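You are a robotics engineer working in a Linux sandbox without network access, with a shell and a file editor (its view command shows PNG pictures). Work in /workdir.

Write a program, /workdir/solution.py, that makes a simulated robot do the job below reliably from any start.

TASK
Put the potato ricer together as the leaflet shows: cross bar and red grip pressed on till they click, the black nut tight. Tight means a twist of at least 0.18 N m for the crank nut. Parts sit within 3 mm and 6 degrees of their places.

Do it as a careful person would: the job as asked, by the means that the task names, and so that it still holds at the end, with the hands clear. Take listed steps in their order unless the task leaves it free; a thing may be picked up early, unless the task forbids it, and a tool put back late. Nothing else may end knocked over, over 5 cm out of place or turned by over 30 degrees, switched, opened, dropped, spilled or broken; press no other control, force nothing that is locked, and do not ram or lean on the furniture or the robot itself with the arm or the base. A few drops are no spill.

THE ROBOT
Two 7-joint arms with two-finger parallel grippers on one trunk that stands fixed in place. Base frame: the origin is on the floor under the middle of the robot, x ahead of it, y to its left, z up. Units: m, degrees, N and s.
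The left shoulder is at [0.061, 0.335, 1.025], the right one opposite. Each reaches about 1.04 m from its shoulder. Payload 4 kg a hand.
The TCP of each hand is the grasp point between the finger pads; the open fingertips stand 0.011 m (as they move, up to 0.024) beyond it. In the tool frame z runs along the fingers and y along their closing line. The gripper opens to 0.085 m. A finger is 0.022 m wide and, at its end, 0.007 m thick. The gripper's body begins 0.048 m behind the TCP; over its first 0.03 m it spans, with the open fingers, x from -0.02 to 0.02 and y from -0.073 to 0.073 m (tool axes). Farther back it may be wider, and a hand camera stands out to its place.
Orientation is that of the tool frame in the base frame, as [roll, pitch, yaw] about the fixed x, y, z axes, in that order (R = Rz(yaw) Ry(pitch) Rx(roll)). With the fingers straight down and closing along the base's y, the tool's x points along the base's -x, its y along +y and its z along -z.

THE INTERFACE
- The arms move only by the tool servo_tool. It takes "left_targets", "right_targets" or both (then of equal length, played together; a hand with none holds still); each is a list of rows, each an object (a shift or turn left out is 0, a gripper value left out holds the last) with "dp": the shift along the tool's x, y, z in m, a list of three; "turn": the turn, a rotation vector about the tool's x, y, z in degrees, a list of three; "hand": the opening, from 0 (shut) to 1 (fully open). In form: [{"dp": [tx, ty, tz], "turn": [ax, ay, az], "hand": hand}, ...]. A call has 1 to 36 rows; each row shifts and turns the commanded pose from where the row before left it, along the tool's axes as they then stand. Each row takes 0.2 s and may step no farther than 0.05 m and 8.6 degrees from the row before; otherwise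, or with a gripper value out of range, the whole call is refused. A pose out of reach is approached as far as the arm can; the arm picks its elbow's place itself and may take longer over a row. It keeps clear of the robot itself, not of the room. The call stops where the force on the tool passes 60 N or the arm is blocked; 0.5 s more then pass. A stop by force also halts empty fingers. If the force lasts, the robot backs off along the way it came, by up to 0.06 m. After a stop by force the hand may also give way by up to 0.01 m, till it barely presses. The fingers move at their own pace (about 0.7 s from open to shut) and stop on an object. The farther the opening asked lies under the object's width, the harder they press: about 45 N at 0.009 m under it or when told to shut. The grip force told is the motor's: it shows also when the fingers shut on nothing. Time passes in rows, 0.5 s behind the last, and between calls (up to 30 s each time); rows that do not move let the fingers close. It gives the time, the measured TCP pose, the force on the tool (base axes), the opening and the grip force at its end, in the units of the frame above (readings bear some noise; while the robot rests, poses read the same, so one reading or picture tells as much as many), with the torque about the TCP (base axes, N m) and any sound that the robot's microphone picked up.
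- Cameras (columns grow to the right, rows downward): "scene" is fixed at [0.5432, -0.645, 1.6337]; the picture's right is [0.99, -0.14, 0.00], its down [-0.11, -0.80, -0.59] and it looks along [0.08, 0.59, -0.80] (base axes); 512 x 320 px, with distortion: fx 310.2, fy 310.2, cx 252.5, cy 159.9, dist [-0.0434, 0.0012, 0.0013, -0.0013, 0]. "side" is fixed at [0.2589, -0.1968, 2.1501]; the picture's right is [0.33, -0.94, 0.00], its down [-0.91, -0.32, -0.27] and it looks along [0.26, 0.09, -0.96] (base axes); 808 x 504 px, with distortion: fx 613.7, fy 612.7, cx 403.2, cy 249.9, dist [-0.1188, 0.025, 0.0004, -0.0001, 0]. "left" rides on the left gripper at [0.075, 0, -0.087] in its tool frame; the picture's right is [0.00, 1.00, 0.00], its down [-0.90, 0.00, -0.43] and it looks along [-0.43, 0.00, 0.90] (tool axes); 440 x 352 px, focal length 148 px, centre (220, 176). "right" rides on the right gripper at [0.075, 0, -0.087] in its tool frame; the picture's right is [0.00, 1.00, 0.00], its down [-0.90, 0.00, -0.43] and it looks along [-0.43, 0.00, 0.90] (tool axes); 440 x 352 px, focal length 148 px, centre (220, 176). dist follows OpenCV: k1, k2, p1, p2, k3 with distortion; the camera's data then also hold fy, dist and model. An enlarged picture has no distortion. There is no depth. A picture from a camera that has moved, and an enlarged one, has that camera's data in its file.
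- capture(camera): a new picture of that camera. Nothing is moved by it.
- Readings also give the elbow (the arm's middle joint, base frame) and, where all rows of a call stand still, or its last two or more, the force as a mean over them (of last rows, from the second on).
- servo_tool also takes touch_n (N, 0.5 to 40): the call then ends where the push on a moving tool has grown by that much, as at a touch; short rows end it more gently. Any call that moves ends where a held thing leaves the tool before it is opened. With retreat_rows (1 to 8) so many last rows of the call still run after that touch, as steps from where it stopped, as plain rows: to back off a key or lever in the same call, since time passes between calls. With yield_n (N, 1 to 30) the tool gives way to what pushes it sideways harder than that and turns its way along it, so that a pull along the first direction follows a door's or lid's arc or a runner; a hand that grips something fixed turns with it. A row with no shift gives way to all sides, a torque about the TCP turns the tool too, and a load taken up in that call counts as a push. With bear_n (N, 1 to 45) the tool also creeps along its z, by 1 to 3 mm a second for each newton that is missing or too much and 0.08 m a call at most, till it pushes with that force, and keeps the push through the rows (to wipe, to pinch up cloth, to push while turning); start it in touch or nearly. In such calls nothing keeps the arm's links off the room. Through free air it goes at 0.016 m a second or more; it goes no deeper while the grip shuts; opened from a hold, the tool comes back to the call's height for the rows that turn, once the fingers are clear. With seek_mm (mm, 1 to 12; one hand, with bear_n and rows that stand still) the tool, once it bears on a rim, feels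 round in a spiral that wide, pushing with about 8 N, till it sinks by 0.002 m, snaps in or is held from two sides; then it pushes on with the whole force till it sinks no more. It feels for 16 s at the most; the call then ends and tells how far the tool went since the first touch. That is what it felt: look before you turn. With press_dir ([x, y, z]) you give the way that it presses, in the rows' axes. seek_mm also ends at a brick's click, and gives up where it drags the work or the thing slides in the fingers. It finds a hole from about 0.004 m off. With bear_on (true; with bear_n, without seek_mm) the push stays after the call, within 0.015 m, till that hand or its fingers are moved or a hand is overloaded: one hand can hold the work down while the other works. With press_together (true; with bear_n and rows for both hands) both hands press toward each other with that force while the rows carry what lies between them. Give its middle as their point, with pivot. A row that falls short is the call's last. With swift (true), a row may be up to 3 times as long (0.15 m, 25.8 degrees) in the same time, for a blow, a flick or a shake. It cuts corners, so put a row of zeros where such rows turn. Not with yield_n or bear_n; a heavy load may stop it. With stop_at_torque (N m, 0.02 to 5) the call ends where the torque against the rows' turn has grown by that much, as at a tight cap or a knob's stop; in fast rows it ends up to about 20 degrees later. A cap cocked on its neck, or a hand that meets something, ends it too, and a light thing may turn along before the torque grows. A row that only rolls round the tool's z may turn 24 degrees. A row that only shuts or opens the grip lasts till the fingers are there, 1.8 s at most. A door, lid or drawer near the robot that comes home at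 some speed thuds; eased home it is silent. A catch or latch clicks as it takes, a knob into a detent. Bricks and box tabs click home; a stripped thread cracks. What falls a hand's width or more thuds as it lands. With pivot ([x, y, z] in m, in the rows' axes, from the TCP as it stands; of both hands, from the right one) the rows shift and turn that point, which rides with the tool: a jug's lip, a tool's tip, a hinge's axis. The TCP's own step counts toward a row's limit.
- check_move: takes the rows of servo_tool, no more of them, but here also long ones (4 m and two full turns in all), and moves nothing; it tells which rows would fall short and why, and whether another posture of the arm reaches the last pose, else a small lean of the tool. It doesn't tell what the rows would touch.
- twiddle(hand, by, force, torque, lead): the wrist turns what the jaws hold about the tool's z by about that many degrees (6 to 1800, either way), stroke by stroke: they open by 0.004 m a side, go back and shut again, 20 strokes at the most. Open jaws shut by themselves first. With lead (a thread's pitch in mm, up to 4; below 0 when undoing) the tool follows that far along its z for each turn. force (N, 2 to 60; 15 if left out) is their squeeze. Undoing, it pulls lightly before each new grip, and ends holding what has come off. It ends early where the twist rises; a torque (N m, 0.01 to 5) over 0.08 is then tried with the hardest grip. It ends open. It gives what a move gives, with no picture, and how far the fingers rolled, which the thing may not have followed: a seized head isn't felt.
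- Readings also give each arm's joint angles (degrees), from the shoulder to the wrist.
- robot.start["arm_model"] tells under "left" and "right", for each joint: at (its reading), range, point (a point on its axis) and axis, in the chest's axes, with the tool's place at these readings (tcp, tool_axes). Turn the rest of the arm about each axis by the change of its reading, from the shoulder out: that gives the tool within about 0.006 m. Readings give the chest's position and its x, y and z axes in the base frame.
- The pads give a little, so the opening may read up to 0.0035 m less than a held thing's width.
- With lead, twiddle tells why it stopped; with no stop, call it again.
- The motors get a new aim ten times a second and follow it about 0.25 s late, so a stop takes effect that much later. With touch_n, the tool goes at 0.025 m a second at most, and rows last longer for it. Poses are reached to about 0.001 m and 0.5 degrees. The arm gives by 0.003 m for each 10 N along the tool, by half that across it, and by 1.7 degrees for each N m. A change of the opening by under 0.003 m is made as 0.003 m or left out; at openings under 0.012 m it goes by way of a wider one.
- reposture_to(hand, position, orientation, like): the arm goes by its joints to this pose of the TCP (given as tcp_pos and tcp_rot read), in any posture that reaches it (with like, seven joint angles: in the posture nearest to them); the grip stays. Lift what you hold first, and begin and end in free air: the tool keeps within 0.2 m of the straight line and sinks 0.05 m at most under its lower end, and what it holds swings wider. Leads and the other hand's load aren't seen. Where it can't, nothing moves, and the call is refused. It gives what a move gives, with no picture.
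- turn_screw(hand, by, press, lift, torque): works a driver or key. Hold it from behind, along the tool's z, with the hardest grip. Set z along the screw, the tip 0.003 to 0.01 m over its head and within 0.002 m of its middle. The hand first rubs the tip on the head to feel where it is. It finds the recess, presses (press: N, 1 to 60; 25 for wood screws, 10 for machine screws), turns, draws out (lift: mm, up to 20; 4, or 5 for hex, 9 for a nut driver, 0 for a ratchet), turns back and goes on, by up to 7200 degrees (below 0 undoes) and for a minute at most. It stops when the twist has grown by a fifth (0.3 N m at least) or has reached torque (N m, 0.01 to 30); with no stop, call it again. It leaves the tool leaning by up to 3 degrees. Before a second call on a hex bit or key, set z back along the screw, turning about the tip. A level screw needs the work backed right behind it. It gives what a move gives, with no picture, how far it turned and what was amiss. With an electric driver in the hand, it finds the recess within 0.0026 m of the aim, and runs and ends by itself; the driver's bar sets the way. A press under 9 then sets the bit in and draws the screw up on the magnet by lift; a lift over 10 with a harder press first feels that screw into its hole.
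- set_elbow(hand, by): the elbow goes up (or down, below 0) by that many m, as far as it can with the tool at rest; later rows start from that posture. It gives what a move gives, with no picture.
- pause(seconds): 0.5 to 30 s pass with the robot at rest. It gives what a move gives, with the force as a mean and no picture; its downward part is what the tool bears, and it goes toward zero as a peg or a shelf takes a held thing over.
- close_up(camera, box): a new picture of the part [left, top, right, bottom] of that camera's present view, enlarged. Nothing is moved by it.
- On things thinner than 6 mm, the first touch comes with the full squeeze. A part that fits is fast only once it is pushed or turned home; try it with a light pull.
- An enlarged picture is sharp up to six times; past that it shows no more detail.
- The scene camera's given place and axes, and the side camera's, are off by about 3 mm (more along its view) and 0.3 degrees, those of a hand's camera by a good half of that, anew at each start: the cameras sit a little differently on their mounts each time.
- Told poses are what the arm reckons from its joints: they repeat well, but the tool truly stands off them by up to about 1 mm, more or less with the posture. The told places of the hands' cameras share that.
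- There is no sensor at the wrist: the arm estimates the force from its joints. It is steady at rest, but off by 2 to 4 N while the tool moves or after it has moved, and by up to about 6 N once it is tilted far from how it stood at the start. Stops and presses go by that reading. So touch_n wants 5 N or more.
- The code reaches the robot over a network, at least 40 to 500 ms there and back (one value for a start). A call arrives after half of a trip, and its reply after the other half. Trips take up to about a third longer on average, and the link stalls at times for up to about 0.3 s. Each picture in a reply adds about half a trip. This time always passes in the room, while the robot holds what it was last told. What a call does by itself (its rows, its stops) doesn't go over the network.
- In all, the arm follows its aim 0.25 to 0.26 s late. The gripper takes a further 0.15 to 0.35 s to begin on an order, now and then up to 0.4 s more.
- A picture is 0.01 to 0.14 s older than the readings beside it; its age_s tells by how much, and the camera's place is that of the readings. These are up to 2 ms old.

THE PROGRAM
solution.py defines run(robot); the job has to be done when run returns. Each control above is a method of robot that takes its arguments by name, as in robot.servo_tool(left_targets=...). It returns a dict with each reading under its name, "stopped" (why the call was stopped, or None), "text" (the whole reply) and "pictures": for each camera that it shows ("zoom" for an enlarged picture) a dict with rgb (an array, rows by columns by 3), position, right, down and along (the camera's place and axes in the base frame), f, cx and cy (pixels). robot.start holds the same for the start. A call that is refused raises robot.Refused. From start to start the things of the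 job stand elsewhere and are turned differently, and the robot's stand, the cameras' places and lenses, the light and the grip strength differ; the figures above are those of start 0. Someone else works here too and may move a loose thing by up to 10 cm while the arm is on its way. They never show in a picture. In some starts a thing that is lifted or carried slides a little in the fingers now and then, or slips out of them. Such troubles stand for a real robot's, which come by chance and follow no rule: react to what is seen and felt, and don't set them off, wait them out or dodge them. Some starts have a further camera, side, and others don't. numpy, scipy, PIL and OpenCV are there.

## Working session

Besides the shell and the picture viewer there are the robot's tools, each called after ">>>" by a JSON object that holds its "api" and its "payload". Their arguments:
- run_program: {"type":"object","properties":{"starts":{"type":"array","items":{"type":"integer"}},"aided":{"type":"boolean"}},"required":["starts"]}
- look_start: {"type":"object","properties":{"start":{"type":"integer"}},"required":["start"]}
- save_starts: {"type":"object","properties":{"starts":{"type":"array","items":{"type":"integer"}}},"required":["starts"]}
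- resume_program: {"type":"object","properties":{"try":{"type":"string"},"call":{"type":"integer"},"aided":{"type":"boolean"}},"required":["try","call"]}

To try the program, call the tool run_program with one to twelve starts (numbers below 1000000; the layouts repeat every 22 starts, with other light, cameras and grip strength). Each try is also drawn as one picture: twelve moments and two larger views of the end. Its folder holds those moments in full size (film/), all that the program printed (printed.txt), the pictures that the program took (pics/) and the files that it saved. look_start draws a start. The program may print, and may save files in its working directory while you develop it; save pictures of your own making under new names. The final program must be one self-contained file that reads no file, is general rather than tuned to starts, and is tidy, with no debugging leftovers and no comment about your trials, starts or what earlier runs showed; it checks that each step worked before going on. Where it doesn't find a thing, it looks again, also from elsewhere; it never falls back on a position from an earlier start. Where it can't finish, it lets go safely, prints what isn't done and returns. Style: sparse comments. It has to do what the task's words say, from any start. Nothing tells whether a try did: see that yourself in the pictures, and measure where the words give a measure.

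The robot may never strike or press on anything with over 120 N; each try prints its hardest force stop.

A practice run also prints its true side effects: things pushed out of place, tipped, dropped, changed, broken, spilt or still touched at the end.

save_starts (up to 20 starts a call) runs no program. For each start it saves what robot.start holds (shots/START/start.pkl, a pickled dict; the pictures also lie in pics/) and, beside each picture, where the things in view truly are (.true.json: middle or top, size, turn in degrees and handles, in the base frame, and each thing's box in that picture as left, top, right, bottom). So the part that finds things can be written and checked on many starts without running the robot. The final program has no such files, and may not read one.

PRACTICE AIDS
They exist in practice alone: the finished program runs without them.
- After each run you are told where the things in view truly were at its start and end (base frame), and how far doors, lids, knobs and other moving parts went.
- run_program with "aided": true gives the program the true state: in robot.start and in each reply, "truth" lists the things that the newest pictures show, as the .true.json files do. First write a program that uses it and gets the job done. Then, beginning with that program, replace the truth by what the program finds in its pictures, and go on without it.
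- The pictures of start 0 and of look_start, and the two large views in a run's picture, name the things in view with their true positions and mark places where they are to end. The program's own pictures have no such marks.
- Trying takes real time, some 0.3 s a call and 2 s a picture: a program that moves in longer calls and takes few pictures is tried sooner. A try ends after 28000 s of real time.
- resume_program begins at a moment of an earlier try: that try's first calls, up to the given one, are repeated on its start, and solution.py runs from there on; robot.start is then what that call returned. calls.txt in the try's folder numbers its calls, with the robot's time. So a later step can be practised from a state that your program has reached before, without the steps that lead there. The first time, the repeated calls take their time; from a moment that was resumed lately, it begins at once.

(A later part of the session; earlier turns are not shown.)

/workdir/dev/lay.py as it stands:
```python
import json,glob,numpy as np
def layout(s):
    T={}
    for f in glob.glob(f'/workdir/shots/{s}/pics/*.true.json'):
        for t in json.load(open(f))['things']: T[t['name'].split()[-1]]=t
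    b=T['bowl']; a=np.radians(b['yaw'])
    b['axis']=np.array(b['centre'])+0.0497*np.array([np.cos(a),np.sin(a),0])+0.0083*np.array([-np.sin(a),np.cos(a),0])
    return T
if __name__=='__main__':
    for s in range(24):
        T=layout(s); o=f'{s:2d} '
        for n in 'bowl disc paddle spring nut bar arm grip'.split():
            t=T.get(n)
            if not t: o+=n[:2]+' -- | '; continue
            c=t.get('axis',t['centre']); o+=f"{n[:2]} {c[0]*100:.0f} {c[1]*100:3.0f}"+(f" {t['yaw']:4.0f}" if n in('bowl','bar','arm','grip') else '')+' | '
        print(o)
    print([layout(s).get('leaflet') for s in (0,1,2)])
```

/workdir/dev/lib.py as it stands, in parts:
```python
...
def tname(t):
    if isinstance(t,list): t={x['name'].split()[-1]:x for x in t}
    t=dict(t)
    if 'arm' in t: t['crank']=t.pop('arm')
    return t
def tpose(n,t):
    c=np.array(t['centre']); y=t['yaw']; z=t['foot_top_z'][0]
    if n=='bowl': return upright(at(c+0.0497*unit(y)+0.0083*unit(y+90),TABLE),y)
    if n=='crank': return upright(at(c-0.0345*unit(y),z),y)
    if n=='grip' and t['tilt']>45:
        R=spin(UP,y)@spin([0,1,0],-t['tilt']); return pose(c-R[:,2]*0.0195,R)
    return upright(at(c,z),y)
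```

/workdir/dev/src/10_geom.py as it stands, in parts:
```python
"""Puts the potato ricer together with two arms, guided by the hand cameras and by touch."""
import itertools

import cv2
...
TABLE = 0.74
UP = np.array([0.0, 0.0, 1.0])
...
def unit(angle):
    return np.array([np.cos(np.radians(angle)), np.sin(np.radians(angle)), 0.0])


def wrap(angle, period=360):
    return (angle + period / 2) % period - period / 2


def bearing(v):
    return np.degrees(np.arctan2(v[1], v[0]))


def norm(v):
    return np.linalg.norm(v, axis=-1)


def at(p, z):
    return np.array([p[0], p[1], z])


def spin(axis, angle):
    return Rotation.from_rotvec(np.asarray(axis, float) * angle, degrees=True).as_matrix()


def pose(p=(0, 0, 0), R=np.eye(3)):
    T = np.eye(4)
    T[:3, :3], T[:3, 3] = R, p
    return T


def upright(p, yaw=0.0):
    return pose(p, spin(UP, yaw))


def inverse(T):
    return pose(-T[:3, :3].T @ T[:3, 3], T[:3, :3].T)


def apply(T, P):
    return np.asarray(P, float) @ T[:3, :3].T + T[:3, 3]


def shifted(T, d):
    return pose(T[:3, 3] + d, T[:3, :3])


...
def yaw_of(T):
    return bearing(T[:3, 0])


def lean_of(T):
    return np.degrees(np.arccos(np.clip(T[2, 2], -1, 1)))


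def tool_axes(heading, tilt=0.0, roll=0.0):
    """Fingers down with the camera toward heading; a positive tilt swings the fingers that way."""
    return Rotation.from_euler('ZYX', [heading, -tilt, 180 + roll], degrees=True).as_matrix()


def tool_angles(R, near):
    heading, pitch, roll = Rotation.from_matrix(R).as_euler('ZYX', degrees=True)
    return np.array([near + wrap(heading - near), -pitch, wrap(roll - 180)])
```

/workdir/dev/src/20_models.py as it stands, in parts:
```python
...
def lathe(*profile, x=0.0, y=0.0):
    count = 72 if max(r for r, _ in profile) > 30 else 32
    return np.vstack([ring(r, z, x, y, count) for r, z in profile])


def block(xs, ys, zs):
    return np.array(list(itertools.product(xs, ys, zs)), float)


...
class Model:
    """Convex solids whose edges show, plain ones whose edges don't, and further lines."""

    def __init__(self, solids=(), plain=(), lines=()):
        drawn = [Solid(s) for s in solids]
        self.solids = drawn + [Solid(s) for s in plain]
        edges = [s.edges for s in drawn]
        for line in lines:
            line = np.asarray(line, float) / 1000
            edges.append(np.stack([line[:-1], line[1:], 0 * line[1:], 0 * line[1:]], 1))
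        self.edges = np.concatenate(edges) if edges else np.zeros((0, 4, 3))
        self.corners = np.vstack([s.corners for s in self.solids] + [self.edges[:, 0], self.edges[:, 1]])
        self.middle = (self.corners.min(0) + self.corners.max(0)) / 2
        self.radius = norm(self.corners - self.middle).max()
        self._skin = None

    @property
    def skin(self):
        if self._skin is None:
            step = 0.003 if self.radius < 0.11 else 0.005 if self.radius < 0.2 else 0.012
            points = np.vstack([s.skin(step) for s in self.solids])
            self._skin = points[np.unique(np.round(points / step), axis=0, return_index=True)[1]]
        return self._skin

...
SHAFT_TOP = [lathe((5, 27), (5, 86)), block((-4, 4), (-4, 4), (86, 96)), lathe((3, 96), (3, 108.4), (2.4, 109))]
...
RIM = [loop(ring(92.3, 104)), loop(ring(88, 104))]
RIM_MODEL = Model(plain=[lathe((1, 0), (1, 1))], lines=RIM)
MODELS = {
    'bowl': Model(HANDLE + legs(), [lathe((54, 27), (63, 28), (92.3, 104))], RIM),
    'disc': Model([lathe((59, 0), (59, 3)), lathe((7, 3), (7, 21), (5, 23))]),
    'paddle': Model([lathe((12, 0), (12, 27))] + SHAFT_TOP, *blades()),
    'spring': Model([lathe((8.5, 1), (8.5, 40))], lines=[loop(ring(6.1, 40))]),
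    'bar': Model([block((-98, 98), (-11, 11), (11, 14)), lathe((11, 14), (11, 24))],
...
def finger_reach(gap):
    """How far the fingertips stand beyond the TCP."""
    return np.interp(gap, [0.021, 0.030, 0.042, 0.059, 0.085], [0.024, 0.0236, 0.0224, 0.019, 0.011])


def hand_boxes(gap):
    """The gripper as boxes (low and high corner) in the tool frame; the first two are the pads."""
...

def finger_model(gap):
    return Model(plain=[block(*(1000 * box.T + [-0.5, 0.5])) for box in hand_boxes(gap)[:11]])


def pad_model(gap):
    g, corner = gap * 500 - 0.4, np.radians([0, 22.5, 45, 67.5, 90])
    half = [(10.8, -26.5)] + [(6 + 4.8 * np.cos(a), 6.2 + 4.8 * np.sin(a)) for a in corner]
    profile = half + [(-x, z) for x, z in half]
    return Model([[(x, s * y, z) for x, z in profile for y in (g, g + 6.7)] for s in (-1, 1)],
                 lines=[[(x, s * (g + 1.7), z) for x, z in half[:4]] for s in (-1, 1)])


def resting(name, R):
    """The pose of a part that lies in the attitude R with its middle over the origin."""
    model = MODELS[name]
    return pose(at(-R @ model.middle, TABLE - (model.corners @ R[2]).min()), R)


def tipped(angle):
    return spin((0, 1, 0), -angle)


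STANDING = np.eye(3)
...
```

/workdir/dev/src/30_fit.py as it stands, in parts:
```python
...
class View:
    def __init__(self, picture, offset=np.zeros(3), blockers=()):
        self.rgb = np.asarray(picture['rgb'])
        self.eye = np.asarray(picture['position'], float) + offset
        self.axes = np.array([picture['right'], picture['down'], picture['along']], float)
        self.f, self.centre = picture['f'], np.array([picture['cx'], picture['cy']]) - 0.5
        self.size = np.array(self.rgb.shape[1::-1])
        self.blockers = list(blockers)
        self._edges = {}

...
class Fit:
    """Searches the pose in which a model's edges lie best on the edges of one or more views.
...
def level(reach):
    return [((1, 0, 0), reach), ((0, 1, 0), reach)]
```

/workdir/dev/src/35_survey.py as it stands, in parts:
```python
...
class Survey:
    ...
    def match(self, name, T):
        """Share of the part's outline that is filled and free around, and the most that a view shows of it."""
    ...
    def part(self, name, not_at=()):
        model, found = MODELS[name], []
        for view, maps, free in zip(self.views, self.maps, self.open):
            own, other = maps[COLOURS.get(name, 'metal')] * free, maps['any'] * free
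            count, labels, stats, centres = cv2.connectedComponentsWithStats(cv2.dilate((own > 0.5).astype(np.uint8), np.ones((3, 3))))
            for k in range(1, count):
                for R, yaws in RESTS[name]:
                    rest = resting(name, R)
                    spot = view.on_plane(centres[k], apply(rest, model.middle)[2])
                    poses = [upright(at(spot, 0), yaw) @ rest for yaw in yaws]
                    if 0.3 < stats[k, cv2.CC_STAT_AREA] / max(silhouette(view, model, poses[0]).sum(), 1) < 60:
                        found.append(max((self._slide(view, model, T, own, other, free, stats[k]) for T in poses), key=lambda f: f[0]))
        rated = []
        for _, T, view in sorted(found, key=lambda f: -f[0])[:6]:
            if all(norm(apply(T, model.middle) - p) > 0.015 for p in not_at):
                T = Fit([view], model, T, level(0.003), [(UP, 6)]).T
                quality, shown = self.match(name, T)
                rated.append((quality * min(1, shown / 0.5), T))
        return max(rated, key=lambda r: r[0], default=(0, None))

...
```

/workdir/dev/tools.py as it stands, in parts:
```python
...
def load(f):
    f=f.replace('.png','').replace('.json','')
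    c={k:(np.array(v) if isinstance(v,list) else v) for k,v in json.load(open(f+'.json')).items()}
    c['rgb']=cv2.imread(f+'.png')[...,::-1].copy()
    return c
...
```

View /workdir/dev/m.png

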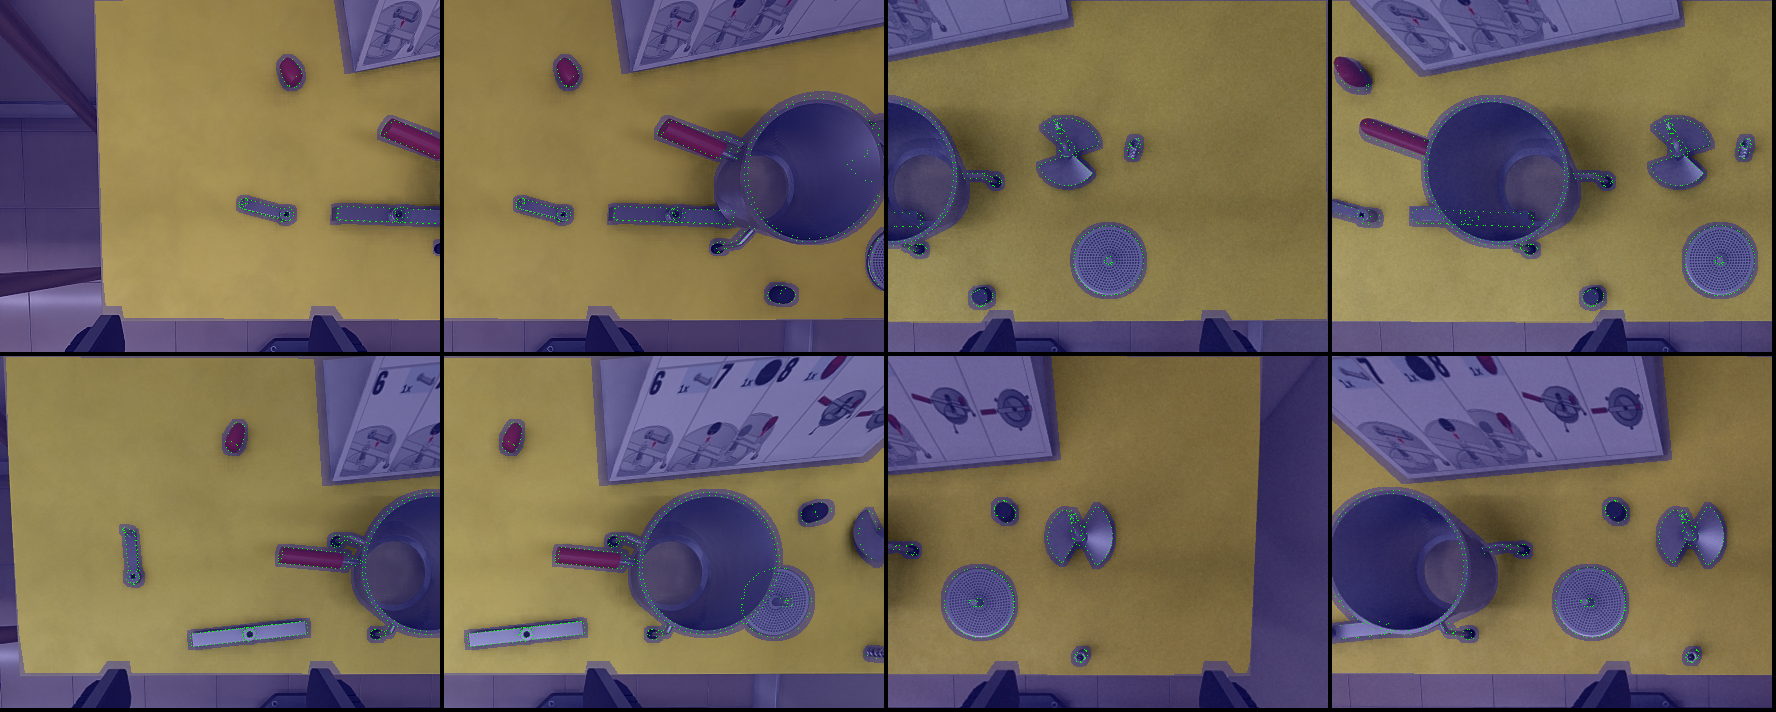

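```bash
cd /workdir; grep -h -n "bear_n\|touch_n\|stop_at\|check_move" dev/e[3-9].py dev/e10.py | cut -c1-220 | head -30; grep -h -i "seek\|sank\|felt\|first touch" runs/017_start7/printed.txt | cut -c1-600 | head -5; grep -h "heard" runs/0*/printed.txt | cut -c100-420 | head -5
```

```text
11:        R.play([{'dp': [0, 0, 0.003]}] * 12, touch_n=5); st('touch')
18:    print(robot.check_move(right_targets=[{'dp': [0.5, 0, 0]}])['text'])
19:    print(robot.check_move(right_targets=[{'dp': [0.1, 0, 0]}]))
8:    R.go(at(B, 0.83)); R.go(at(B, 0.78), step=0.004, touch_n=6); R.st('disc down'); R.zoom(at(B, 0.78), 0.07); R.tell('disc', 'bowl')
15:    R.go(at(D, 0.83), step=0.003, touch_n=8); R.st('paddle down'); R.zoom(at(D, 0.79), 0.06); R.tell('paddle', 'disc', 'bowl')
9:    R.go(at(D, 0.835), step=0.004, touch_n=6); R.st('spring down'); R.zoom(at(D, 0.82), 0.03); R.tell('spring', 'paddle')
16:    L.go(at(D, 0.85), step=0.003, touch_n=6); L.st('bar down'); L.zoom(at(D, 0.86), 0.04); L.tell('bar', 'paddle', 'spring', 'bowl')
18:        L.play([{}] * 5, bear_n=15 + 20 * i); L.st('bear'); L.zoom(at(D, 0.86), 0.1); L.tell('bar', 'paddle', 'spring', 'bowl')
8:    L.go(at(B, 0.88), step=0.002, touch_n=6); L.st('arm down'); L.zoom(at(B, 0.87), 0.02); L.tell('arm', 'paddle', 'bar')
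9:    L.play([{}] * 5, bear_n=10); L.st('bear'); L.zoom(at(B, 0.87), 0.02); L.tell('arm', 'paddle', 'bar')
14:    R.by([0, 0, 0.01]); R.go([0.7, -0.2, 0.78]); R.by([0, 0, -0.015], step=0.003, touch_n=5); R.jaws(0.05); R.go([0.7, -0.2, 0.82], t=0); R.zoom([0.7, -0.2, 0.75], 0.03); R.tell('nut')
17:    R.go(at(B, 0.89), step=0.002, touch_n=6); R.st('nut down'); R.zoom(at(B, 0.88), 0.03); R.tell('nut', 'paddle', 'arm')
6:    L.go(at(B, 0.88), step=0.002, touch_n=6); L.st('arm down'); L.zoom(at(B, 0.87), 0.02); L.tell('arm', 'paddle', 'bar')
7:    L.play([{}] * 5, bear_n=10); L.st('bear'); L.zoom(at(B, 0.87), 0.02); L.tell('arm', 'paddle', 'bar')
12:    R.by([0, 0, 0.01]); R.go([0.7, -0.2, 0.78]); R.by([0, 0, -0.015], step=0.003, touch_n=5); R.jaws(0.05); R.go([0.7, -0.2, 0.82], t=0); R.zoom([0.7, -0.2, 0.75], 0.03); R.tell('nut')
15:    R.go(at(B, 0.89), step=0.002, touch_n=6); R.st('nut down'); R.zoom(at(B, 0.88), 0.03); R.tell('nut', 'paddle', 'arm')
6:        R.go(h=R.aim_a[0] - 4, touch_n=30); R.st('step'); L.take(R.r); print('    post f', L.f, 'nut', truth(R.r)['nut']['yaw'], 'arm', truth(R.r)['arm']['yaw'], 'pad', truth(R.r)['paddle']['yaw'], truth(R.r)['bowl']['
9:        R.play([{'turn': [0, 0, 3]}] * 12, stop_at_torque=tq); R.st(f'stop {tq}'); L.take(R.r); print('    post f', L.f, 'nut', truth(R.r)['nut']['yaw'], 'arm', truth(R.r)['arm']['yaw'])
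12:    L.by(-0.04 * Z, step=0.003, touch_n=5); L.st('stood'); L.zoom(L.p + 0.017 * L.R[:, 2], 0.025); L.jaws(0.045); L.by(0.05 * Z); L.zoom(g + 0.005 * Z, 0.03); L.tell('grip')
17:    L.go(at(P, 0.895), step=0.002, touch_n=6); L.st('grip down'); L.zoom(at(P, 0.88), 0.025); L.tell('grip', 'arm')
19:        L.play([{}] * 4, bear_n=n, **kw); L.st(f'held bear {n}'); T = truth(L.r); print('   ', [(k, T[k]['centre'], T[k]['yaw'], T[k]['tilt']) for k in ('grip', 'arm', 'bowl') if k in T])
23:    L.go(at(P, 0.92), step=0.003, touch_n=5); L.st('touch')
25:        L.play([{}] * 3, bear_n=n); L.st(f'bear {n}'); T = truth(L.r); print('   ', [(k, T[k]['centre'], T[k]['yaw'], T[k]['tilt']) for k in ('grip', 'arm', 'bowl') if k in T])
held bear 12 l 419.4 [0.6661 0.0764 0.9066] [ 0.2  0.9 -1.5] f [-1.6 -1.6  1.4] tq [0.   0.06 0.13] gap 0.0276 37.5 the left tool went since the first touch: [-0.0022, 0.0012, -0.0209] | stopped in row 4 (left hand): it sank and bears again, or is held from two sides; the commanded pose is now the measured one
p 0.0217 36.9 heard: snap
-0.42  0.  ] gap 0.0 26.8 heard: thud | stopped in row 4 (left hand): the held thing left the tool; the commanded pose is now the measured one
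 gap 0.0273 36.8 heard: snap
```

```bash
cd /workdir/dev; python - <<'E'
p='src/10_geom.py'; s=open(p).read()
s=s.replace("import itertools\n","import functools\nimport itertools\nfrom collections import namedtuple\n")
open(p,'w').write(s)
p='src/20_models.py'; s=open(p).read()
s=s.replace('''def finger_model(gap):
    return Model(plain=[block(*(1000 * box.T + [-0.5, 0.5])) for box in hand_boxes(gap)[:11]])
''','''@functools.lru_cache(None)
def hand_model(gap_mm, count=None):
    return Model(plain=[block(*(1000 * box.T + [-0.5, 0.5])) for box in hand_boxes(gap_mm / 1000)[:count]])
''')
s=s.replace('''    def __init__(self, solids=(), plain=(), lines=()):
''','''    def __init__(self, solids=(), plain=(), lines=(), hollow=None):
''').replace("        self._skin = None\n","        self.hollow, self._skin = hollow, None\n")
s=s.replace('''            self._skin = points[np.unique''','''            if self.hollow:
                points = points[~self.hollow(points)]
            self._skin = points[np.unique''')
s=s.replace("(92.3, 104))], RIM),","(92.3, 104))], RIM,\n                  hollow=lambda p: (p[:, 2] > 0.1035) & (norm(p[:, :2]) < 0.087)),")
s=s.replace("MODELS = {","SHAFT_MODEL = Model([lathe((5, 76), (5, 86))] + SHAFT_TOP[1:])\nMODELS = {")
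open(p,'w').write(s)
p='src/35_survey.py'; s=open(p).read()
s=s.replace('''                T = Fit([view], model, T, level(0.003), [(UP, 6)]).T
                quality, shown = self.match(name, T)
                rated.append((quality * min(1, shown / 0.5), T))
''','''                for option in (T, Fit([view], model, T, level(0.003), [(UP, 6)]).T):
                    quality, shown = self.match(name, option)
                    rated.append((quality * min(1, shown / 0.5), option))
''')
open(p,'w').write(s)
p='src/30_fit.py'; s=open(p).read()
s=s.replace('''    def __init__(self, picture, offset=np.zeros(3), blockers=()):
        self.rgb = np.asarray(picture['rgb'])
        self.eye = np.asarray(picture['position'], float) + offset
''','''    def __init__(self, picture, eye=None, blockers=()):
        self.rgb = np.asarray(picture['rgb'])
        self.eye = np.asarray(picture['position'] if eye is None else eye, float)
''')
open(p,'w').write(s)
E
cat > src/40_hand.py <<'E'

# ---------------------------------------------------------------- the hands

class Trouble(Exception):
    """A step didn't work; it may be tried anew after a fresh look."""


REACH = 0.722
WRIST = 0.3095
FULL_GAP = 0.085


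class Hand:
    def __init__(self, rig, name):
        self.rig, self.name, self.side = rig, name, 1 if name == 'left' else -1
        start = rig.robot.start
        self.shoulder = np.array(start['chest position']) + np.array([0.061, 0.335 * self.side, 0]) @ np.array(start['chest axes'])
        self.read(start)
        self.lens = View(start['pictures'][name])
        self.lens_axes = self.lens.axes @ self.tool[:3, :3]
        self.mount = apply(inverse(self.tool), self.lens.eye)
        self.aim = np.r_[self.tool[:3, 3], tool_angles(self.tool[:3, :3], -90 * self.side)]
        self.held = None
        self.home = pose((0.55, 0.35 * self.side, 1.08), tool_axes(0, 22))

    def read(self, reply):
        if self.name + '_tcp_pos' in reply:
            self.tool = pose(reply[self.name + '_tcp_pos'], Rotation.from_euler('xyz', reply[self.name + '_tcp_rot'], degrees=True).as_matrix())
            self.force = np.array(reply[self.name + '_wrist_force'], float)
            self.gap = reply[self.name + '_finger_gap']

    def strain(self, poses):
        """A cost for tool poses that grows toward the limits of the arm and is infinite beyond them."""
        arm = poses[..., :3, 3] - WRIST * poses[..., :3, 2] - self.shoulder
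        length = norm(arm)
        swing = np.abs(wrap(np.degrees(np.arctan2(poses[..., 1, 0], poses[..., 0, 0]) - np.arctan2(arm[..., 1], arm[..., 0]))))
        cost = (np.maximum(length - 0.67, 0) / 0.035) ** 2 + (swing / 130) ** 2
        return np.where((length < REACH) & (length > 0.33) & (swing < 150), cost, np.inf)

    def pulled_in(self, T):
        arm = T[:3, 3] - WRIST * T[:3, 2] - self.shoulder
        excess = norm(arm[:2]) - np.sqrt(max((REACH - 0.003) ** 2 - arm[2] ** 2, 0.01))
        return shifted(T, -max(excess, 0) * unit(bearing(arm)))

    def coordinates(self, T):
        return np.r_[T[:3, 3], tool_angles(T[:3, :3], bearing(T[:3, 3] - WRIST * T[:3, 2] - self.shoulder))]

    def course(self, poses, step=0.04, turn=8.0, count=1):
        """The coordinates along straight legs from the present aim through the poses."""
        points = [self.aim]
        for T in poses:
            a, b = points[-1], self.coordinates(T)
            n = int(np.ceil(max(norm(b[:3] - a[:3]) / step, norm(b[3:] - a[3:]) / turn, count)))
            points += list(np.linspace(a, b, n + 1)[1:])
        return points

    @staticmethod
    def rows(course):
        rows = []
        for a, b in zip(course, course[1:]):
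            back = tool_axes(*a[3:]).T
            rows.append({'dp': (back @ (b[:3] - a[:3])).tolist(),
                         'turn': Rotation.from_matrix(back @ tool_axes(*b[3:])).as_rotvec(degrees=True).tolist()})
        return rows

    def can(self, poses):
        rows = self.rows(self.course(poses, 0.3, 45))[:36]
        try:
            return 'fall short' not in self.rig.robot.check_move(**{self.name + '_targets': rows})['text']
        except self.rig.robot.Refused:
            return True

    def sync(self):
        self.aim = np.r_[self.tool[:3, 3], tool_angles(self.tool[:3, :3], self.aim[3])]

    def play(self, rows, **options):
        """Runs rows and tells why they stopped. Only a stop that the options ask for is no trouble."""
        stopped = None
        for k in range(0, len(rows), 36):
            stopped = self.rig.servo({self.name + '_targets': rows[k:k + 36], **options})
            if stopped:
                break
        if stopped or 'bear_n' in options:
            self.sync()
        if stopped and 'left the tool' in stopped:
            name, self.held = self.held[0] if self.held else 'part', None
            raise Trouble(f'the {name} slipped out of the {self.name} hand')
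        if stopped and not set(options) - {'swift'}:
            raise Trouble(f'the {self.name} hand met something on its way')
        return stopped

    def follow(self, poses, gap=None, step=0.04, turn=8.0, rest=0, **options):
        course = self.course(poses, step, turn)
        rows = self.rows(course) + [{} for _ in range(rest)]
        if gap is not None:
            rows[0]['hand'] = float(np.clip(gap / FULL_GAP, 0, 1))
        self.aim = course[-1]
        return self.play(rows, **options)

    def miss(self, T):
        turn = Rotation.from_matrix(T[:3, :3] @ self.tool[:3, :3].T).magnitude()
        return norm(T[:3, 3] - self.tool[:3, 3]), np.degrees(turn)

    def move(self, *poses, gap=None, within=0.002):
        """Moves through free air and corrects until the measured pose is the last one."""
        self.follow(poses, gap, step=0.03 if self.held else 0.045)
        for _ in range(3):
            distance, angle = self.miss(poses[-1])
            if distance < within and angle < 0.3 + 200 * within:
                return
            if distance > 0.03:
                break
            self.sync()
            self.follow(poses[-1:])
        if self.miss(poses[-1])[0] > max(within, 0.004):
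            self.sync()
            raise Trouble(f'the {self.name} hand fell short of its pose')

    def aimed(self):
        return pose(self.aim[:3], tool_axes(*self.aim[3:]))

    def feel(self, shift, force=7):
        """Moves on slowly and tells whether it touched something."""
        return bool(self.follow([shifted(self.aimed(), shift)], step=0.004, touch_n=force))

    def bear(self, force, rows=4, **options):
        return self.play([{} for _ in range(rows)], bear_n=force, press_dir=(-self.tool[2, :3]).tolist(), **options)

    def ease(self, free):
        """Rises until the push on the tool is back at its reading in free air."""
        for _ in range(3):
            push = self.force[2] - free[2]
            if push < 5:
                break
            self.follow([shifted(self.aimed(), UP * push * 0.00022)])
        self.sync()

    def jaws(self, gap):
        self.play([{'hand': float(np.clip(gap / FULL_GAP, 0, 1))}])

    def picture(self, box):
        reply = self.rig.robot.close_up(camera=self.name, box=[float(v) for v in box])
        self.rig.read(reply)
        blockers = [(hand_model(round(self.gap * 1000), 11), self.tool)]
        if self.held:
            blockers.append((MODELS[self.held[0]], self.tool @ self.held[1]))
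        return View(reply['pictures']['zoom'], apply(self.tool, self.mount), blockers)

    def look(self, point, radius):
        """An enlarged picture of the surroundings of a point."""
        local = self.lens_axes @ (apply(inverse(self.tool), point) - self.mount)
        size, depth = self.lens.size, max(local[2], 0.02)
        half = np.clip(self.lens.f * radius * norm(local) / depth ** 2, size[1] / 12, size[1] / 2) * size / size[1]
        centre = np.clip(self.lens.centre + self.lens.f * local[:2] / depth, half, size - half)
        return self.picture([*(centre - half), *(centre + half)])

    def calibrate(self):
        """Finds where the camera sits from the edges of the open fingers."""
        view = self.look(apply(self.tool, (0, 0, -0.005)), 0.043)
        view.blockers = []
        fit = Fit([view], pad_model(self.gap), self.tool, [(axis, 0.007) for axis in self.tool[:3, :3].T], stiffness=0.005)
        if fit.score > 0.35:
            self.mount = self.mount - apply(inverse(self.tool), fit.T[:3, 3])
        return fit.score > 0.35


class Rig:
    def __init__(self, robot):
        self.robot, self.clicks = robot, 0
        self.hands = [Hand(self, 'left'), Hand(self, 'right')]

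    def other(self, hand):
        return self.hands[hand is self.hands[0]]

    def read(self, reply):
        for hand in self.hands:
            hand.read(reply)
        heard = ' '.join(line for line in reply['text'].splitlines() if line.startswith('heard'))
        self.clicks += 'snap' in heard or 'click' in heard

    def servo(self, arguments):
        try:
            reply = self.robot.servo_tool(**arguments)
        except self.robot.Refused as refusal:
            for hand in self.hands:
                hand.sync()
            raise Trouble(f'a move was refused: {refusal}')
        self.read(reply)
        return reply['stopped']

    def move_both(self, poses):
        count = max(len(hand.course([T])) for hand, T in zip(self.hands, poses))
        courses = [hand.course([T], count=count) for hand, T in zip(self.hands, poses)]
        for k in range(0, count, 36):
            stopped = self.servo({hand.name + '_targets': hand.rows(course[k:k + 37]) for hand, course in zip(self.hands, courses)})
            for hand, course in zip(self.hands, courses):
                hand.aim = course[min(k + 36, count)]
                if stopped:
                    hand.sync()
            if stopped:
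                raise Trouble('the hands were stopped on their way')

E
cat > src/50_plan.py <<'E'

# ---------------------------------------------------------------- planning

# width: across the grasp; floor: height of the fingertips on the part; seat: height of its base when on;
# entry: height of its base where it first meets the assembly; period: of its yaw, 0 if round.
Part = namedtuple('Part', 'width floor seat entry period')
PARTS = {
    'disc': Part(0.014, 0.0050, 0.770, 0.780, 0),
    'paddle': Part(0.010, 0.0460, 0.773, 0.793, 180),
    'spring': Part(0.017, 0.0210, 0.801, 0.882, 0),
    'bar': Part(0.022, 0.0040, 0.834, 0.871, 180),
    'crank': Part(0.022, 0.0022, 0.859, 0.882, 360),
    'nut': Part(0.029, 0.0030, 0.877, 0.882, 0),
    'grip': Part(0.028, 0.0160, 0.865, 0.887, 0),
}
TIGHT_NUT = 0.871
CRANK_RADIUS = 0.072
TILTS = (0, 10, 20, 30, 40, -10, -20, -30, -40)
HEADINGS = np.arange(-180, 180, 15)
ROOM = 0.012
SPREAD = 0.016

Grasp = namedtuple('Grasp', 'tool width exact')
Move = namedtuple('Move', 'cost hand grasp goal approach slide')


def pinch(point, floor, heading, tilt, width, corner=0.006):
    """The tool pose whose pads reach down to floor along the plumb line through point."""
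    R, tip = tool_axes(heading, tilt), finger_reach(width)
    contact = R @ [-corner * np.clip(tilt / (25 if corner < 0.008 else 5), -1, 1), 0, tip - 0.011 + corner]
    return pose(at(point - contact, floor + tip * np.cos(np.radians(tilt)) + 0.011 * abs(np.sin(np.radians(tilt)))), R)


def holds(name, T):
    """Where a part can be taken: (point, floor, headings, width, fit for assembly)."""
    part, base, yaw = PARTS[name], T[:3, 3], yaw_of(T)
    if lean_of(T) > 20:
        along, waist = bearing(T[:3, 2]), apply(T, (0, 0, 0.025))
        return [(waist, TABLE + 0.003, (along, along + 180), part.width, False),
                (apply(T, MODELS[name].middle), TABLE + 0.003, (along + 90, along - 90), 0.039, False)]
    if name not in ('bar', 'crank'):
        return [(base, base[2] + part.floor, HEADINGS, part.width, True)]
    found = [(base, base[2] + part.floor, (yaw, yaw + 180), part.width, True)]
    if name == 'crank':
        return found + [(apply(T, (CRANK_RADIUS, 0, 0)), base[2] + 0.009, HEADINGS, 0.008, False)]
    return found + [(apply(T, (x, 0, 0)), base[2] + part.floor, (yaw, yaw + 180), part.width, False)
                    for x in (-0.075, -0.05, -0.025, 0.025, 0.05, 0.075)]


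def grasps(name, T):
    """Grasps with a cost for each."""
    middle, tilts = apply(T, MODELS[name].middle), TILTS + ((44, -44) if lean_of(T) > 20 else ())
    return [(Grasp(pinch(point, floor, heading, tilt, width), width, exact),
             (tilt / 30) ** 2 + 0.3 * (tilt < 0) + (0 if exact else norm((point - middle)[:2]) / 0.04 + (width > 0.035)))
            for point, floor, headings, width, exact in holds(name, T) for heading in headings for tilt in tilts]


def crowding(room):
    return np.inf if room < 0.003 else 4 * (1 - min(room / ROOM, 1)) ** 2


class Obstacles:
    def __init__(self, things, keep=None):
        self.points = np.vstack([apply(T, model.skin) for model, T in things] + [[(0, 0, 0)]])
        if keep:
            self.points = self.points[keep(self.points)]
        self.known = {}

    @functools.cached_property
    def tree(self):
        return cKDTree(self.points)

    def room(self, tool, gap):
        """The least distance between the gripper and anything; the pads may come nearer to the table."""
        key = np.round(np.r_[tool[:3].ravel(), gap] * 1000).astype(int).tobytes()
        if key not in self.known:
            boxes = hand_boxes(gap)
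            lowest = tool[2, 3] + np.minimum(*(boxes * tool[2, :3]).transpose(1, 0, 2)).sum(1) - TABLE
            local = (self.points - tool[:3, 3]) @ tool[:3, :3]
            local = local[(np.abs(local[:, 0] - 0.022) < 0.105) & (np.abs(local[:, 1]) < 0.1) & (local[:, 2] < 0.05)]
            outside = np.maximum(np.maximum(boxes[:, None, 0] - local, local - boxes[:, None, 1]), 0)
            self.known[key] = min(np.sqrt((outside ** 2).sum(-1).min(initial=0.025 ** 2)), lowest[:4].min() + 0.010, lowest[4:].min())
        return self.known[key]

    def part_room(self, name, T):
        skin = MODELS[name].skin
        return min(self.tree.query(apply(T, skin[::1 + len(skin) // 700]), distance_upper_bound=0.03)[0].min(), 0.03)

    def room_along(self, tool, gap, shift):
        steps = np.linspace(0, 1, 2 + int(norm(shift) / 0.02))
        return min(self.room(shifted(tool, s * shift), gap) for s in steps)


def way_out(name, T, obstacles):
    """The level shifts after which a part can be lifted straight up, shortest first."""
    def clear_above(shift):
        return all(obstacles.part_room(name, shifted(T, shift + UP * z)) > min(0.008, z / 3) for z in np.arange(0.004, 0.12, 0.008))

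    if clear_above(np.zeros(3)):
        return [np.zeros(3)]
    found, now = [], min(obstacles.part_room(name, T) - 0.001, 0.004)
    for angle in yaw_of(T) + np.arange(0, 360, 30):
        for length in np.arange(0.01, 0.22, 0.01):
            if obstacles.part_room(name, shifted(T, length * unit(angle) + 0.002 * UP)) < now:
                break
            if clear_above((length - 0.01) * unit(angle)):
                found.append(length * unit(angle))
                break
    return sorted(found, key=norm) or [np.zeros(3)]


class Planner:
    """Chooses hand, grasp and goal for one part, with the other things as they stand."""

    def __init__(self, hands, name, things, seats, barred):
        self.hands, self.name, self.seats, self.barred = hands, name, seats, barred
        self.around = Obstacles(things)
        axis = seats[0][0][:2, 3]
        self.at_seat = Obstacles(things, lambda p: norm(p[:, :2] - axis) > 0.0135)

    def taking(self, hand, T, grasp, slides):
        """The cost of getting at a grasp and away with the part, the way in and the way out."""
        tool, gap, best = grasp.tool, grasp.width + SPREAD, (np.inf, None, None)
        if self.around.room(tool, gap) < 0.003:
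            return best
        height = apply(T, MODELS[self.name].corners)[:, 2].max() + finger_reach(gap) + 0.02 - tool[2, 3]
        for slide in slides[:4]:
            out = min(self.around.room_along(tool, grasp.width, slide), self.around.room_along(shifted(tool, slide), grasp.width, 0.1 * UP))
            out = crowding(out) + 10 * norm(slide) + hand.strain(shifted(tool, slide + 0.03 * UP))
            for approach in (UP * height, tool[:3, 2] * height / tool[2, 2]):
                cost = out + crowding(self.around.room_along(tool, gap, approach)) + hand.strain(shifted(tool, approach))
                if cost < best[0] - 0.5:
                    best = (cost, approach, slide)
        return best

    def best(self, T, goals, seating=False):
        """The cheapest move of the part from T to one of the goals, which are (pose, cost)."""
        options = [g for g in grasps(self.name, T) if g[0].exact or not seating]
        if not options or not goals:
            return None
        tools = np.array([g.tool for g, _ in options])
        ends = np.array([G for G, _ in goals])[None] @ (inverse(T) @ tools)[:, None]
        lift = PARTS[self.name].entry + 0.012 - goals[0][0][2, 3] if seating else 0.03
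        raised = ends.copy()
        raised[..., 2, 3] += lift
        costs = np.array([c for _, c in options])[:, None] + np.array([c for _, c in goals])
        costs = np.where((ends[..., 2, 2] < -0.66) & (np.abs(ends[..., 2, 1]) < 0.1), costs + 3 * (1 + ends[..., 2, 2]) ** 2, np.inf)
        costs = np.array([costs + 2 * h.strain(tools)[:, None] + (2 if seating else 1) * h.strain(raised) for h in self.hands])
        there, slides = self.at_seat if seating else self.around, way_out(self.name, T, self.around)
        taken, best = {}, None
        for flat in np.argsort(costs, axis=None)[:6000]:
            h, g, k = np.unravel_index(flat, costs.shape)
            hand, grasp = self.hands[h], options[g][0]
            if not costs[h, g, k] < (best.cost if best else np.inf):
                break
            if any(hand is other and np.abs(grasp.tool - tool).max() < 0.1 for other, tool in self.barred):
                continue
            if (h, g) not in taken:
                taken[h, g] = self.taking(hand, T, grasp, slides)
            cost = costs[h, g, k] + taken[h, g][0] - 2 * hand.strain(grasp.tool)
            if cost < np.inf:
                cost = max(cost + crowding(there.room_along(ends[g, k], grasp.width + 0.012, lift * UP)), costs[h, g, k])
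            if cost < (best.cost if best else np.inf):
                best = Move(cost, hand, grasp, goals[k][0], *taken[h, g][1:])
        return best

    def spots(self, table_room, near):
        """A few free places on the table that are handy for either arm or for both."""
        need = MODELS[self.name].radius + 0.025
        places = np.array([(x, y, TABLE + 0.01) for x in np.arange(0.50, 0.78, 0.02) for y in np.arange(-0.56, 0.57, 0.02)])
        flat = cKDTree(self.around.points[self.around.points[:, 2] < 0.95, :2])
        room = np.minimum(flat.query(places[:, :2])[0], table_room(places) - 0.01) - need
        found = []
        for wish in (near, (0.62, 0.33), (0.62, -0.33), (0.55, 0.1), (0.55, -0.1)):
            costs = norm(places[:, :2] - wish[:2]) + 2 * np.maximum(0.03 - room, 0) + 9 * (room < -0.01)
            if costs.min() < 9 and all(norm(places[costs.argmin()] - p) > 0.05 for p in found):
                found.append(places[costs.argmin()])
        return [at(p, 0) for p in found]

    def plan(self, T, table_room):
        """The next move: onto the assembly if that is easy, else to a handier pose on the table."""
        direct = self.best(T, self.seats, seating=True) if lean_of(T) < 20 else None
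        if direct and direct.cost < 7:
            return direct, True
        spots, standing, stages = self.spots(table_room, T[:3, 3]), resting(self.name, STANDING), []
        for spot in spots:
            onward = None
            for yaw in HEADINGS:
                G = upright(spot, yaw) @ standing
                if onward is None or PARTS[self.name].period and yaw % 30 == 0:
                    onward = self.best(G, self.seats, seating=True) or False
                if onward and (yaw % 30 == 0 or not PARTS[self.name].period):
                    stages.append((G, 5 + onward.cost + norm((spot - T[:3, 3])[:2])))
        staged = self.best(T, stages)
        if lean_of(T) > 20 and (staged is None or staged.cost > 22):
            lying, turns = resting(self.name, spin(UP, -yaw_of(T)) @ T[:3, :3]), []
            for spot, yaw in itertools.product(spots, range(0, 360, 30)):
                G = upright(spot, yaw) @ lying
                onward = self.best(G, stages)
                if onward:
                    turns.append((G, 5 + onward.cost + norm((spot - T[:3, 3])[:2])))
            staged = min(filter(None, (staged, self.best(T, turns))), key=lambda m: m.cost, default=None)
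        if direct and (staged is None or direct.cost < staged.cost):
            return direct, True
        if staged is None:
            raise Trouble(f'no hand can get at the {self.name}')
        return staged, False

E
cat > t6.py <<'E'
from lib import *
class FR: pass
def fake(s):
    r=FR(); r.start=pickle.load(open(f'/workdir/shots/{s}/start.pkl','rb')); return r
def seats(name,B,crank_yaw):
    p=at(B[:3,3],PARTS[name].seat); y=yaw_of(B)
    if name=='bar': return [(upright(p,y),0),(upright(p,y+180),0)]
    if name=='crank': return [(upright(p,crank_yaw),0),(upright(p,crank_yaw+180),0)]
    if name=='paddle': return [(upright(p,crank_yaw+a),(wrap(a,180)/40)**2) for a in HEADINGS]
    if name=='grip': p=p+CRANK_RADIUS*unit(min((y+a for a in(30,150,270)),key=lambda a:abs(wrap(a-150))))
    return [(upright(p,a),0) for a in HEADINGS]
if __name__=='__main__':
  for s in [int(a) for a in sys.argv[1:]] or range(22):
    rig=Rig(fake(s)); L=tname(layout(s)); P={n:tpose(n,t) for n,t in L.items()}; B=P['bowl']; o=f'{s:2d}'; t0=time.time()
    P['grip']=upright(at(L['grip']['centre'],0),L['grip']['yaw'])@resting('grip',tipped(83))
    cy=bearing(B[:3,3]-rig.hands[0].shoulder)
    leaf=(Model(plain=[[(x, y, z) for x, z in ((-3, 0), (178, 272), (250, 0)) for y in (-200,200)]]),upright((.90,0,TABLE),0))
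    for n in PARTS:
        o+=f' |{n[:2]}'
        for k in range(4):
            pl=Planner(rig.hands,n,[(MODELS[m],T) for m,T in P.items() if m!=n]+[leaf],seats(n,B,cy),[])
            try: m,fin=pl.plan(P[n],lambda p:p[:,0]-.46)
            except Trouble as e: o+=' FAIL'; break
            a=tool_angles(m.grasp.tool[:3,:3],0)
            o+=f" {m.hand.name[0]}{a[1]:.0f}:{m.cost:.0f}"+('s' if norm(m.slide) else '')+('' if fin else '>')
            P[n]=m.goal
            if fin: break
    print(o,f'{time.time()-t0:.0f}s')
E
python t6.py
```

```text
 0 |di r10:1 |pa r10:0 |sp r10:0 |ba l10:8s> r10:1 |cr l20:2 |nu r10:0 |gr l40:9> l10:0 2s
 1 |di l10:0 |pa r10:1 |sp r20:0 |ba l-0:1 |cr l10:0 |nu r20:0 |gr l40:8> l-0:0 0s
 2 |di r-0:0 |pa r10:0 |sp r10:0 |ba l40:6 |cr l20:3 |nu r-0:0 |gr l-0:14> l40:8> l10:0 2s
 3 |di r10:1 |pa r10:0 |sp r10:0 |ba l20:2 |cr l10:1 |nu r10:0 |gr l20:14> l40:8> l-0:0 2s
 4 |di r10:1 |pa r10:0 |sp r10:0 |ba r20:1 |cr l10:0 |nu r10:0 |gr FAIL 2s
 5 |di r-0:0 |pa r10:0 |sp r10:0 |ba l20:1 |cr l20:1 |nu r40:4 |gr l-40:8> r-0:0 0s
 6 |di r10:0 |pa r10:0 |sp r20:0 |ba l20:10s> l10:1 |cr l10:0 |nu l10:0 |gr FAIL 2s
 7 |di r-0:0 |pa r10:0 |sp r10:0 |ba l-0:1 |cr l10:1 |nu r30:1 |gr l-0:13> l-40:8> l-0:0 2s
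 8 |di r10:0 |pa r10:0 |sp r20:0 |ba l30:1 |cr l30:2 |nu r20:0 |gr l30:16> r40:8> r10:0 1s
 9 |di l10:1 |pa r20:0 |sp l10:0 |ba l10:1 |cr l10:0 |nu r20:0 |gr l40:8> l-0:0 0s
10 |di l10:1 |pa r20:1 |sp r20:0 |ba l10:1 |cr l10:0 |nu r20:0 |gr l30:16> r40:8> r10:0 2s
11 |di r20:1 |pa r20:1 |sp r20:0 |ba l20:1 |cr l20:1 |nu r20:0 |gr l10:14> l-40:8> l10:0 1s
12 |di r10:1 |pa r10:0 |sp r20:1 |ba l10:2 |cr l10:1 |nu r10:0 |gr l10:14> l-40:8> l-0:0 1s
13 |di l20:1 |pa r20:1 |sp l10:0 |ba l10:2 |cr l10:1 |nu l10:0 |gr l20:14> l-40:8> l-0:0 2s
14 |di l10:1 |pa r20:1 |sp r20:0 |ba l10:2 |cr l20:0 |nu r20:0 |gr l40:8> l-0:0 0s
15 |di r10:0 |pa r10:0 |sp r10:0 |ba l40:2 |cr l10:0 |nu r10:0 |gr l-0:14> l-40:8> l10:0 2s
16 |di r-0:0 |pa r10:0 |sp r-0:0 |ba l10:9s> l20:1 |cr l10:1 |nu FAIL |gr l-0:13> l40:7> l-0:0 4s
17 |di r20:1 |pa r20:1 |sp r20:0 |ba l20:3s |cr l10:1 |nu l10:0 |gr l-0:14> l-40:8> l-0:1 3s
18 |di l10:1 |pa r20:1 |sp r20:0 |ba r40:6 |cr l10:1 |nu r20:0 |gr l-40:8> l-0:0 0s
19 |di l10:0 |pa r20:1 |sp r20:0 |ba l30:3 |cr l10:0 |nu r20:0 |gr l40:8> l10:0 1s
20 |di r10:0 |pa r10:0 |sp r10:0 |ba FAIL |cr l10:0 |nu r10:0 |gr l10:14> l-40:8> l-0:0 2s
21 |di r-0:0 |pa r10:0 |sp r-0:0 |ba l30:4 |cr r10:1 |nu r10:0 |gr l40:8> r-0:0 0s
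```

```bash
cd /workdir/dev
python - <<'E'
p='src/50_plan.py'; s=open(p).read()
a=s.index('def pinch'); b=s.index('def crowding')
s=s[:a]+'''def pinch(point, floor, heading, tilt, width, roll=0, corner=0.006):
    """The tool pose whose pads reach down to floor along the plumb line through point."""
    R, tip = tool_axes(heading, tilt, roll), finger_reach(width)
    contact = R @ [-corner * np.clip(tilt / (25 if corner < 0.008 else 5), -1, 1), 0, tip - 0.011 + corner]
    depth = np.abs(R[2]) @ [0.011, (width + SPREAD) / 2 + 0.006, tip]
    return pose(at(point - contact, floor + depth), R)


def holds(name, T):
    """Where a part can be taken: (point, floor, heading, width, extra cost); None marks a grasp fit for assembly."""
    part, base, yaw = PARTS[name], T[:3, 3], yaw_of(T)
    if lean_of(T) > 20:
        along, corners = bearing(T[:3, 2]), apply(T, MODELS[name].corners)
        found = [(apply(T, (0, 0, 0.025)), TABLE + 0.002, along + a, part.width, 0) for a in (0, 180)]
        for a in range(30, 151, 15):
            across = corners @ unit(along + a + 90)
            point = (corners[across.argmin()] + corners[across.argmax()]) / 2
            found += [(point, TABLE + 0.002, along + a + b, np.ptp(across), 2) for b in (0, 180)]
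        return found
    floor = base[2] + part.floor
    found = [(base, floor, heading, part.width, None) for heading in ((yaw, yaw + 180) if name in ('bar', 'crank') else HEADINGS)]
    if name == 'crank':
        found += [(apply(T, (CRANK_RADIUS, 0, 0)), base[2] + 0.009, heading, 0.008, 1.5) for heading in HEADINGS]
    if name == 'bar':
        found += [(apply(T, (x, 0, 0)), floor, yaw + a, part.width, abs(x) / 0.04)
                  for x in (-0.075, -0.05, -0.025, 0.025, 0.05, 0.075) for a in (0, 180)]
        found += [(base, base[2] + 0.016, heading, part.width, 1.5) for heading in HEADINGS]
    return found


def grasps(name, T, awkward=False):
    """Grasps with a cost for each. The awkward ones lean sideways too; they only serve to fetch a part."""
    tilts = range(-45, 46, 5) if awkward else TILTS + ((44, -44) if lean_of(T) > 20 else ())
    return [(Grasp(pinch(point, floor, heading, tilt, width, roll), width, extra is None and not roll),
             (tilt / 30) ** 2 + 0.3 * (tilt < 0) + (extra or 0) + 0.3 * abs(roll))
            for point, floor, heading, width, extra in holds(name, T) for tilt in tilts for roll in ((0, -10, 10) if awkward else (0,))]


'''+s[b:]
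s=s.replace("def best(self, T, goals, seating=False):","def best(self, T, goals, seating=False, awkward=False):").replace("grasps(self.name, T) if g","grasps(self.name, T, awkward) if g")
s=s.replace("(np.abs(ends[..., 2, 1]) < 0.1), costs","(np.abs(ends[..., 2, 1] - tools[:, None, 2, 1]) < 0.1), costs")
s=s.replace('''        for flat in np.argsort(costs, axis=None)[:6000]:
            h, g, k = np.unravel_index(flat, costs.shape)
            hand, grasp = self.hands[h], options[g][0]
            if not costs[h, g, k] < (best.cost if best else np.inf):
                break
            if any(hand is other and np.abs(grasp.tool - tool).max() < 0.1 for other, tool in self.barred):
                continue
            if (h, g) not in taken:
                taken[h, g] = self.taking(hand, T, grasp, slides)
            cost = costs[h, g, k] + taken[h, g][0] - 2 * hand.strain(grasp.tool)
            if cost < np.inf:
                cost = max(cost + crowding(there.room_along(ends[g, k], grasp.width + 0.012, lift * UP)), costs[h, g, k])
            if cost < (best.cost if best else np.inf):
                best = Move(cost, hand, grasp, goals[k][0], *taken[h, g][1:])
        return best
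''','''        for h, g in zip(*np.unravel_index(np.argsort(costs.min(2), axis=None), costs.shape[:2])):
            hand, grasp = self.hands[h], options[g][0]
            if not costs[h, g].min() < best.cost:
                break
            if any(hand is other and np.abs(grasp.tool - tool).max() < 0.1 for other, tool in self.barred):
                continue
            extra, approach, slide = self.taking(hand, T, grasp, slides)
            for k in np.argsort(costs[h, g]):
                cost = costs[h, g, k] + max(extra - 2 * hand.strain(grasp.tool), 0)
                if not cost < best.cost:
                    break
                cost += crowding(there.room_along(ends[g, k], grasp.width + 0.012, lift * UP))
                if cost < best.cost:
                    best = Move(cost, hand, grasp, goals[k][0], approach, slide)
        return best if best.hand else None
''').replace("        taken, best = {}, None\n","        best = Move(np.inf, *[None] * 5)\n")
s=s.replace('''        staged = self.best(T, stages)
        if lean_of(T) > 20 and (staged is None or staged.cost > 22):
            lying, turns = resting(self.name, spin(UP, -yaw_of(T)) @ T[:3, :3]), []
            for spot, yaw in itertools.product(spots, range(0, 360, 30)):
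                G = upright(spot, yaw) @ lying
                onward = self.best(G, stages)
                if onward:
                    turns.append((G, 5 + onward.cost + norm((spot - T[:3, 3])[:2])))
            staged = min(filter(None, (staged, self.best(T, turns))), key=lambda m: m.cost, default=None)
''','''        staged = self.best(T, stages)
        if lean_of(T) > 20 and (staged is None or staged.cost > 14):
            lying, turns = resting(self.name, spin(UP, -yaw_of(T)) @ T[:3, :3]), []
            for spot, yaw in itertools.product(spots, range(0, 360, 45)):
                G = upright(spot, yaw) @ lying
                onward = self.best(G, stages)
                if onward:
                    turns.append((G, 5 + onward.cost + norm((spot - T[:3, 3])[:2])))
            staged, stages = cheapest(staged, self.best(T, turns)), turns
        if staged is None or staged.cost > 20:
            staged = cheapest(staged, self.best(T, stages, awkward=True))
''')
s=s.replace("class Obstacles:","def cheapest(*moves):\n    return min(filter(None, moves), key=lambda move: move.cost, default=None)\n\n\nclass Obstacles:")
open(p,'w').write(s)
p='src/40_hand.py'; s=open(p).read(); s=s.replace("REACH = 0.722","REACH = 0.728"); open(p,'w').write(s)
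p='t6.py'; s=open(p).read(); s=s.replace("{a[1]:.0f}:","{a[1]:.0f}{'R' if abs(a[2])>3 else ''}:"); open(p,'w').write(s)
E
python t6.py 0 2 4 6 8 16 18 20 21
```

```text
 0 |di r10:1 |pa r10:0 |sp r10:0 |ba l10:8s> r10:1 |cr l20:2 |nu r10:0 |gr l40:9> l10:0 2s
 2 |di r-0:0 |pa r10:0 |sp r10:0 |ba l40:6 |cr l20:3 |nu r-0:0 |gr l0:15> l40:8> l10:0 2s
 4 |di r10:1 |pa r10:0 |sp r10:0 |ba r20:1 |cr l10:0 |nu r10:0 |gr FAIL 2s
 6 |di r10:0 |pa r10:0 |sp r20:0 |ba l-0:8s> l10:1 |cr l10:0 |nu l10:0 |gr l30:17> l40:8> l-0:0 3s
 8 |di r10:0 |pa r10:0 |sp r20:0 |ba l30:1 |cr l30:2 |nu r20:0 |gr l30:16> l-40:8> r10:0 1s
16 |di r-0:0 |pa r10:0 |sp r-0:0 |ba l10:9s> l20:1 |cr l10:1 |nu l45:11> r-0:0 |gr l-0:13> l40:7> l-0:0 4s
18 |di l10:1 |pa r20:1 |sp r20:0 |ba r40:6 |cr l10:1 |nu r20:0 |gr l-40:8> l-0:0 0s
20 |di r10:0 |pa r10:0 |sp r10:0 |ba l20:8> l20:1 |cr l10:0 |nu r10:0 |gr l10:14> l-40:8> l-0:0 2s
21 |di r-0:0 |pa r10:0 |sp r-0:0 |ba l30:4 |cr r10:1 |nu r10:0 |gr l40:8> r-0:0 0s
```

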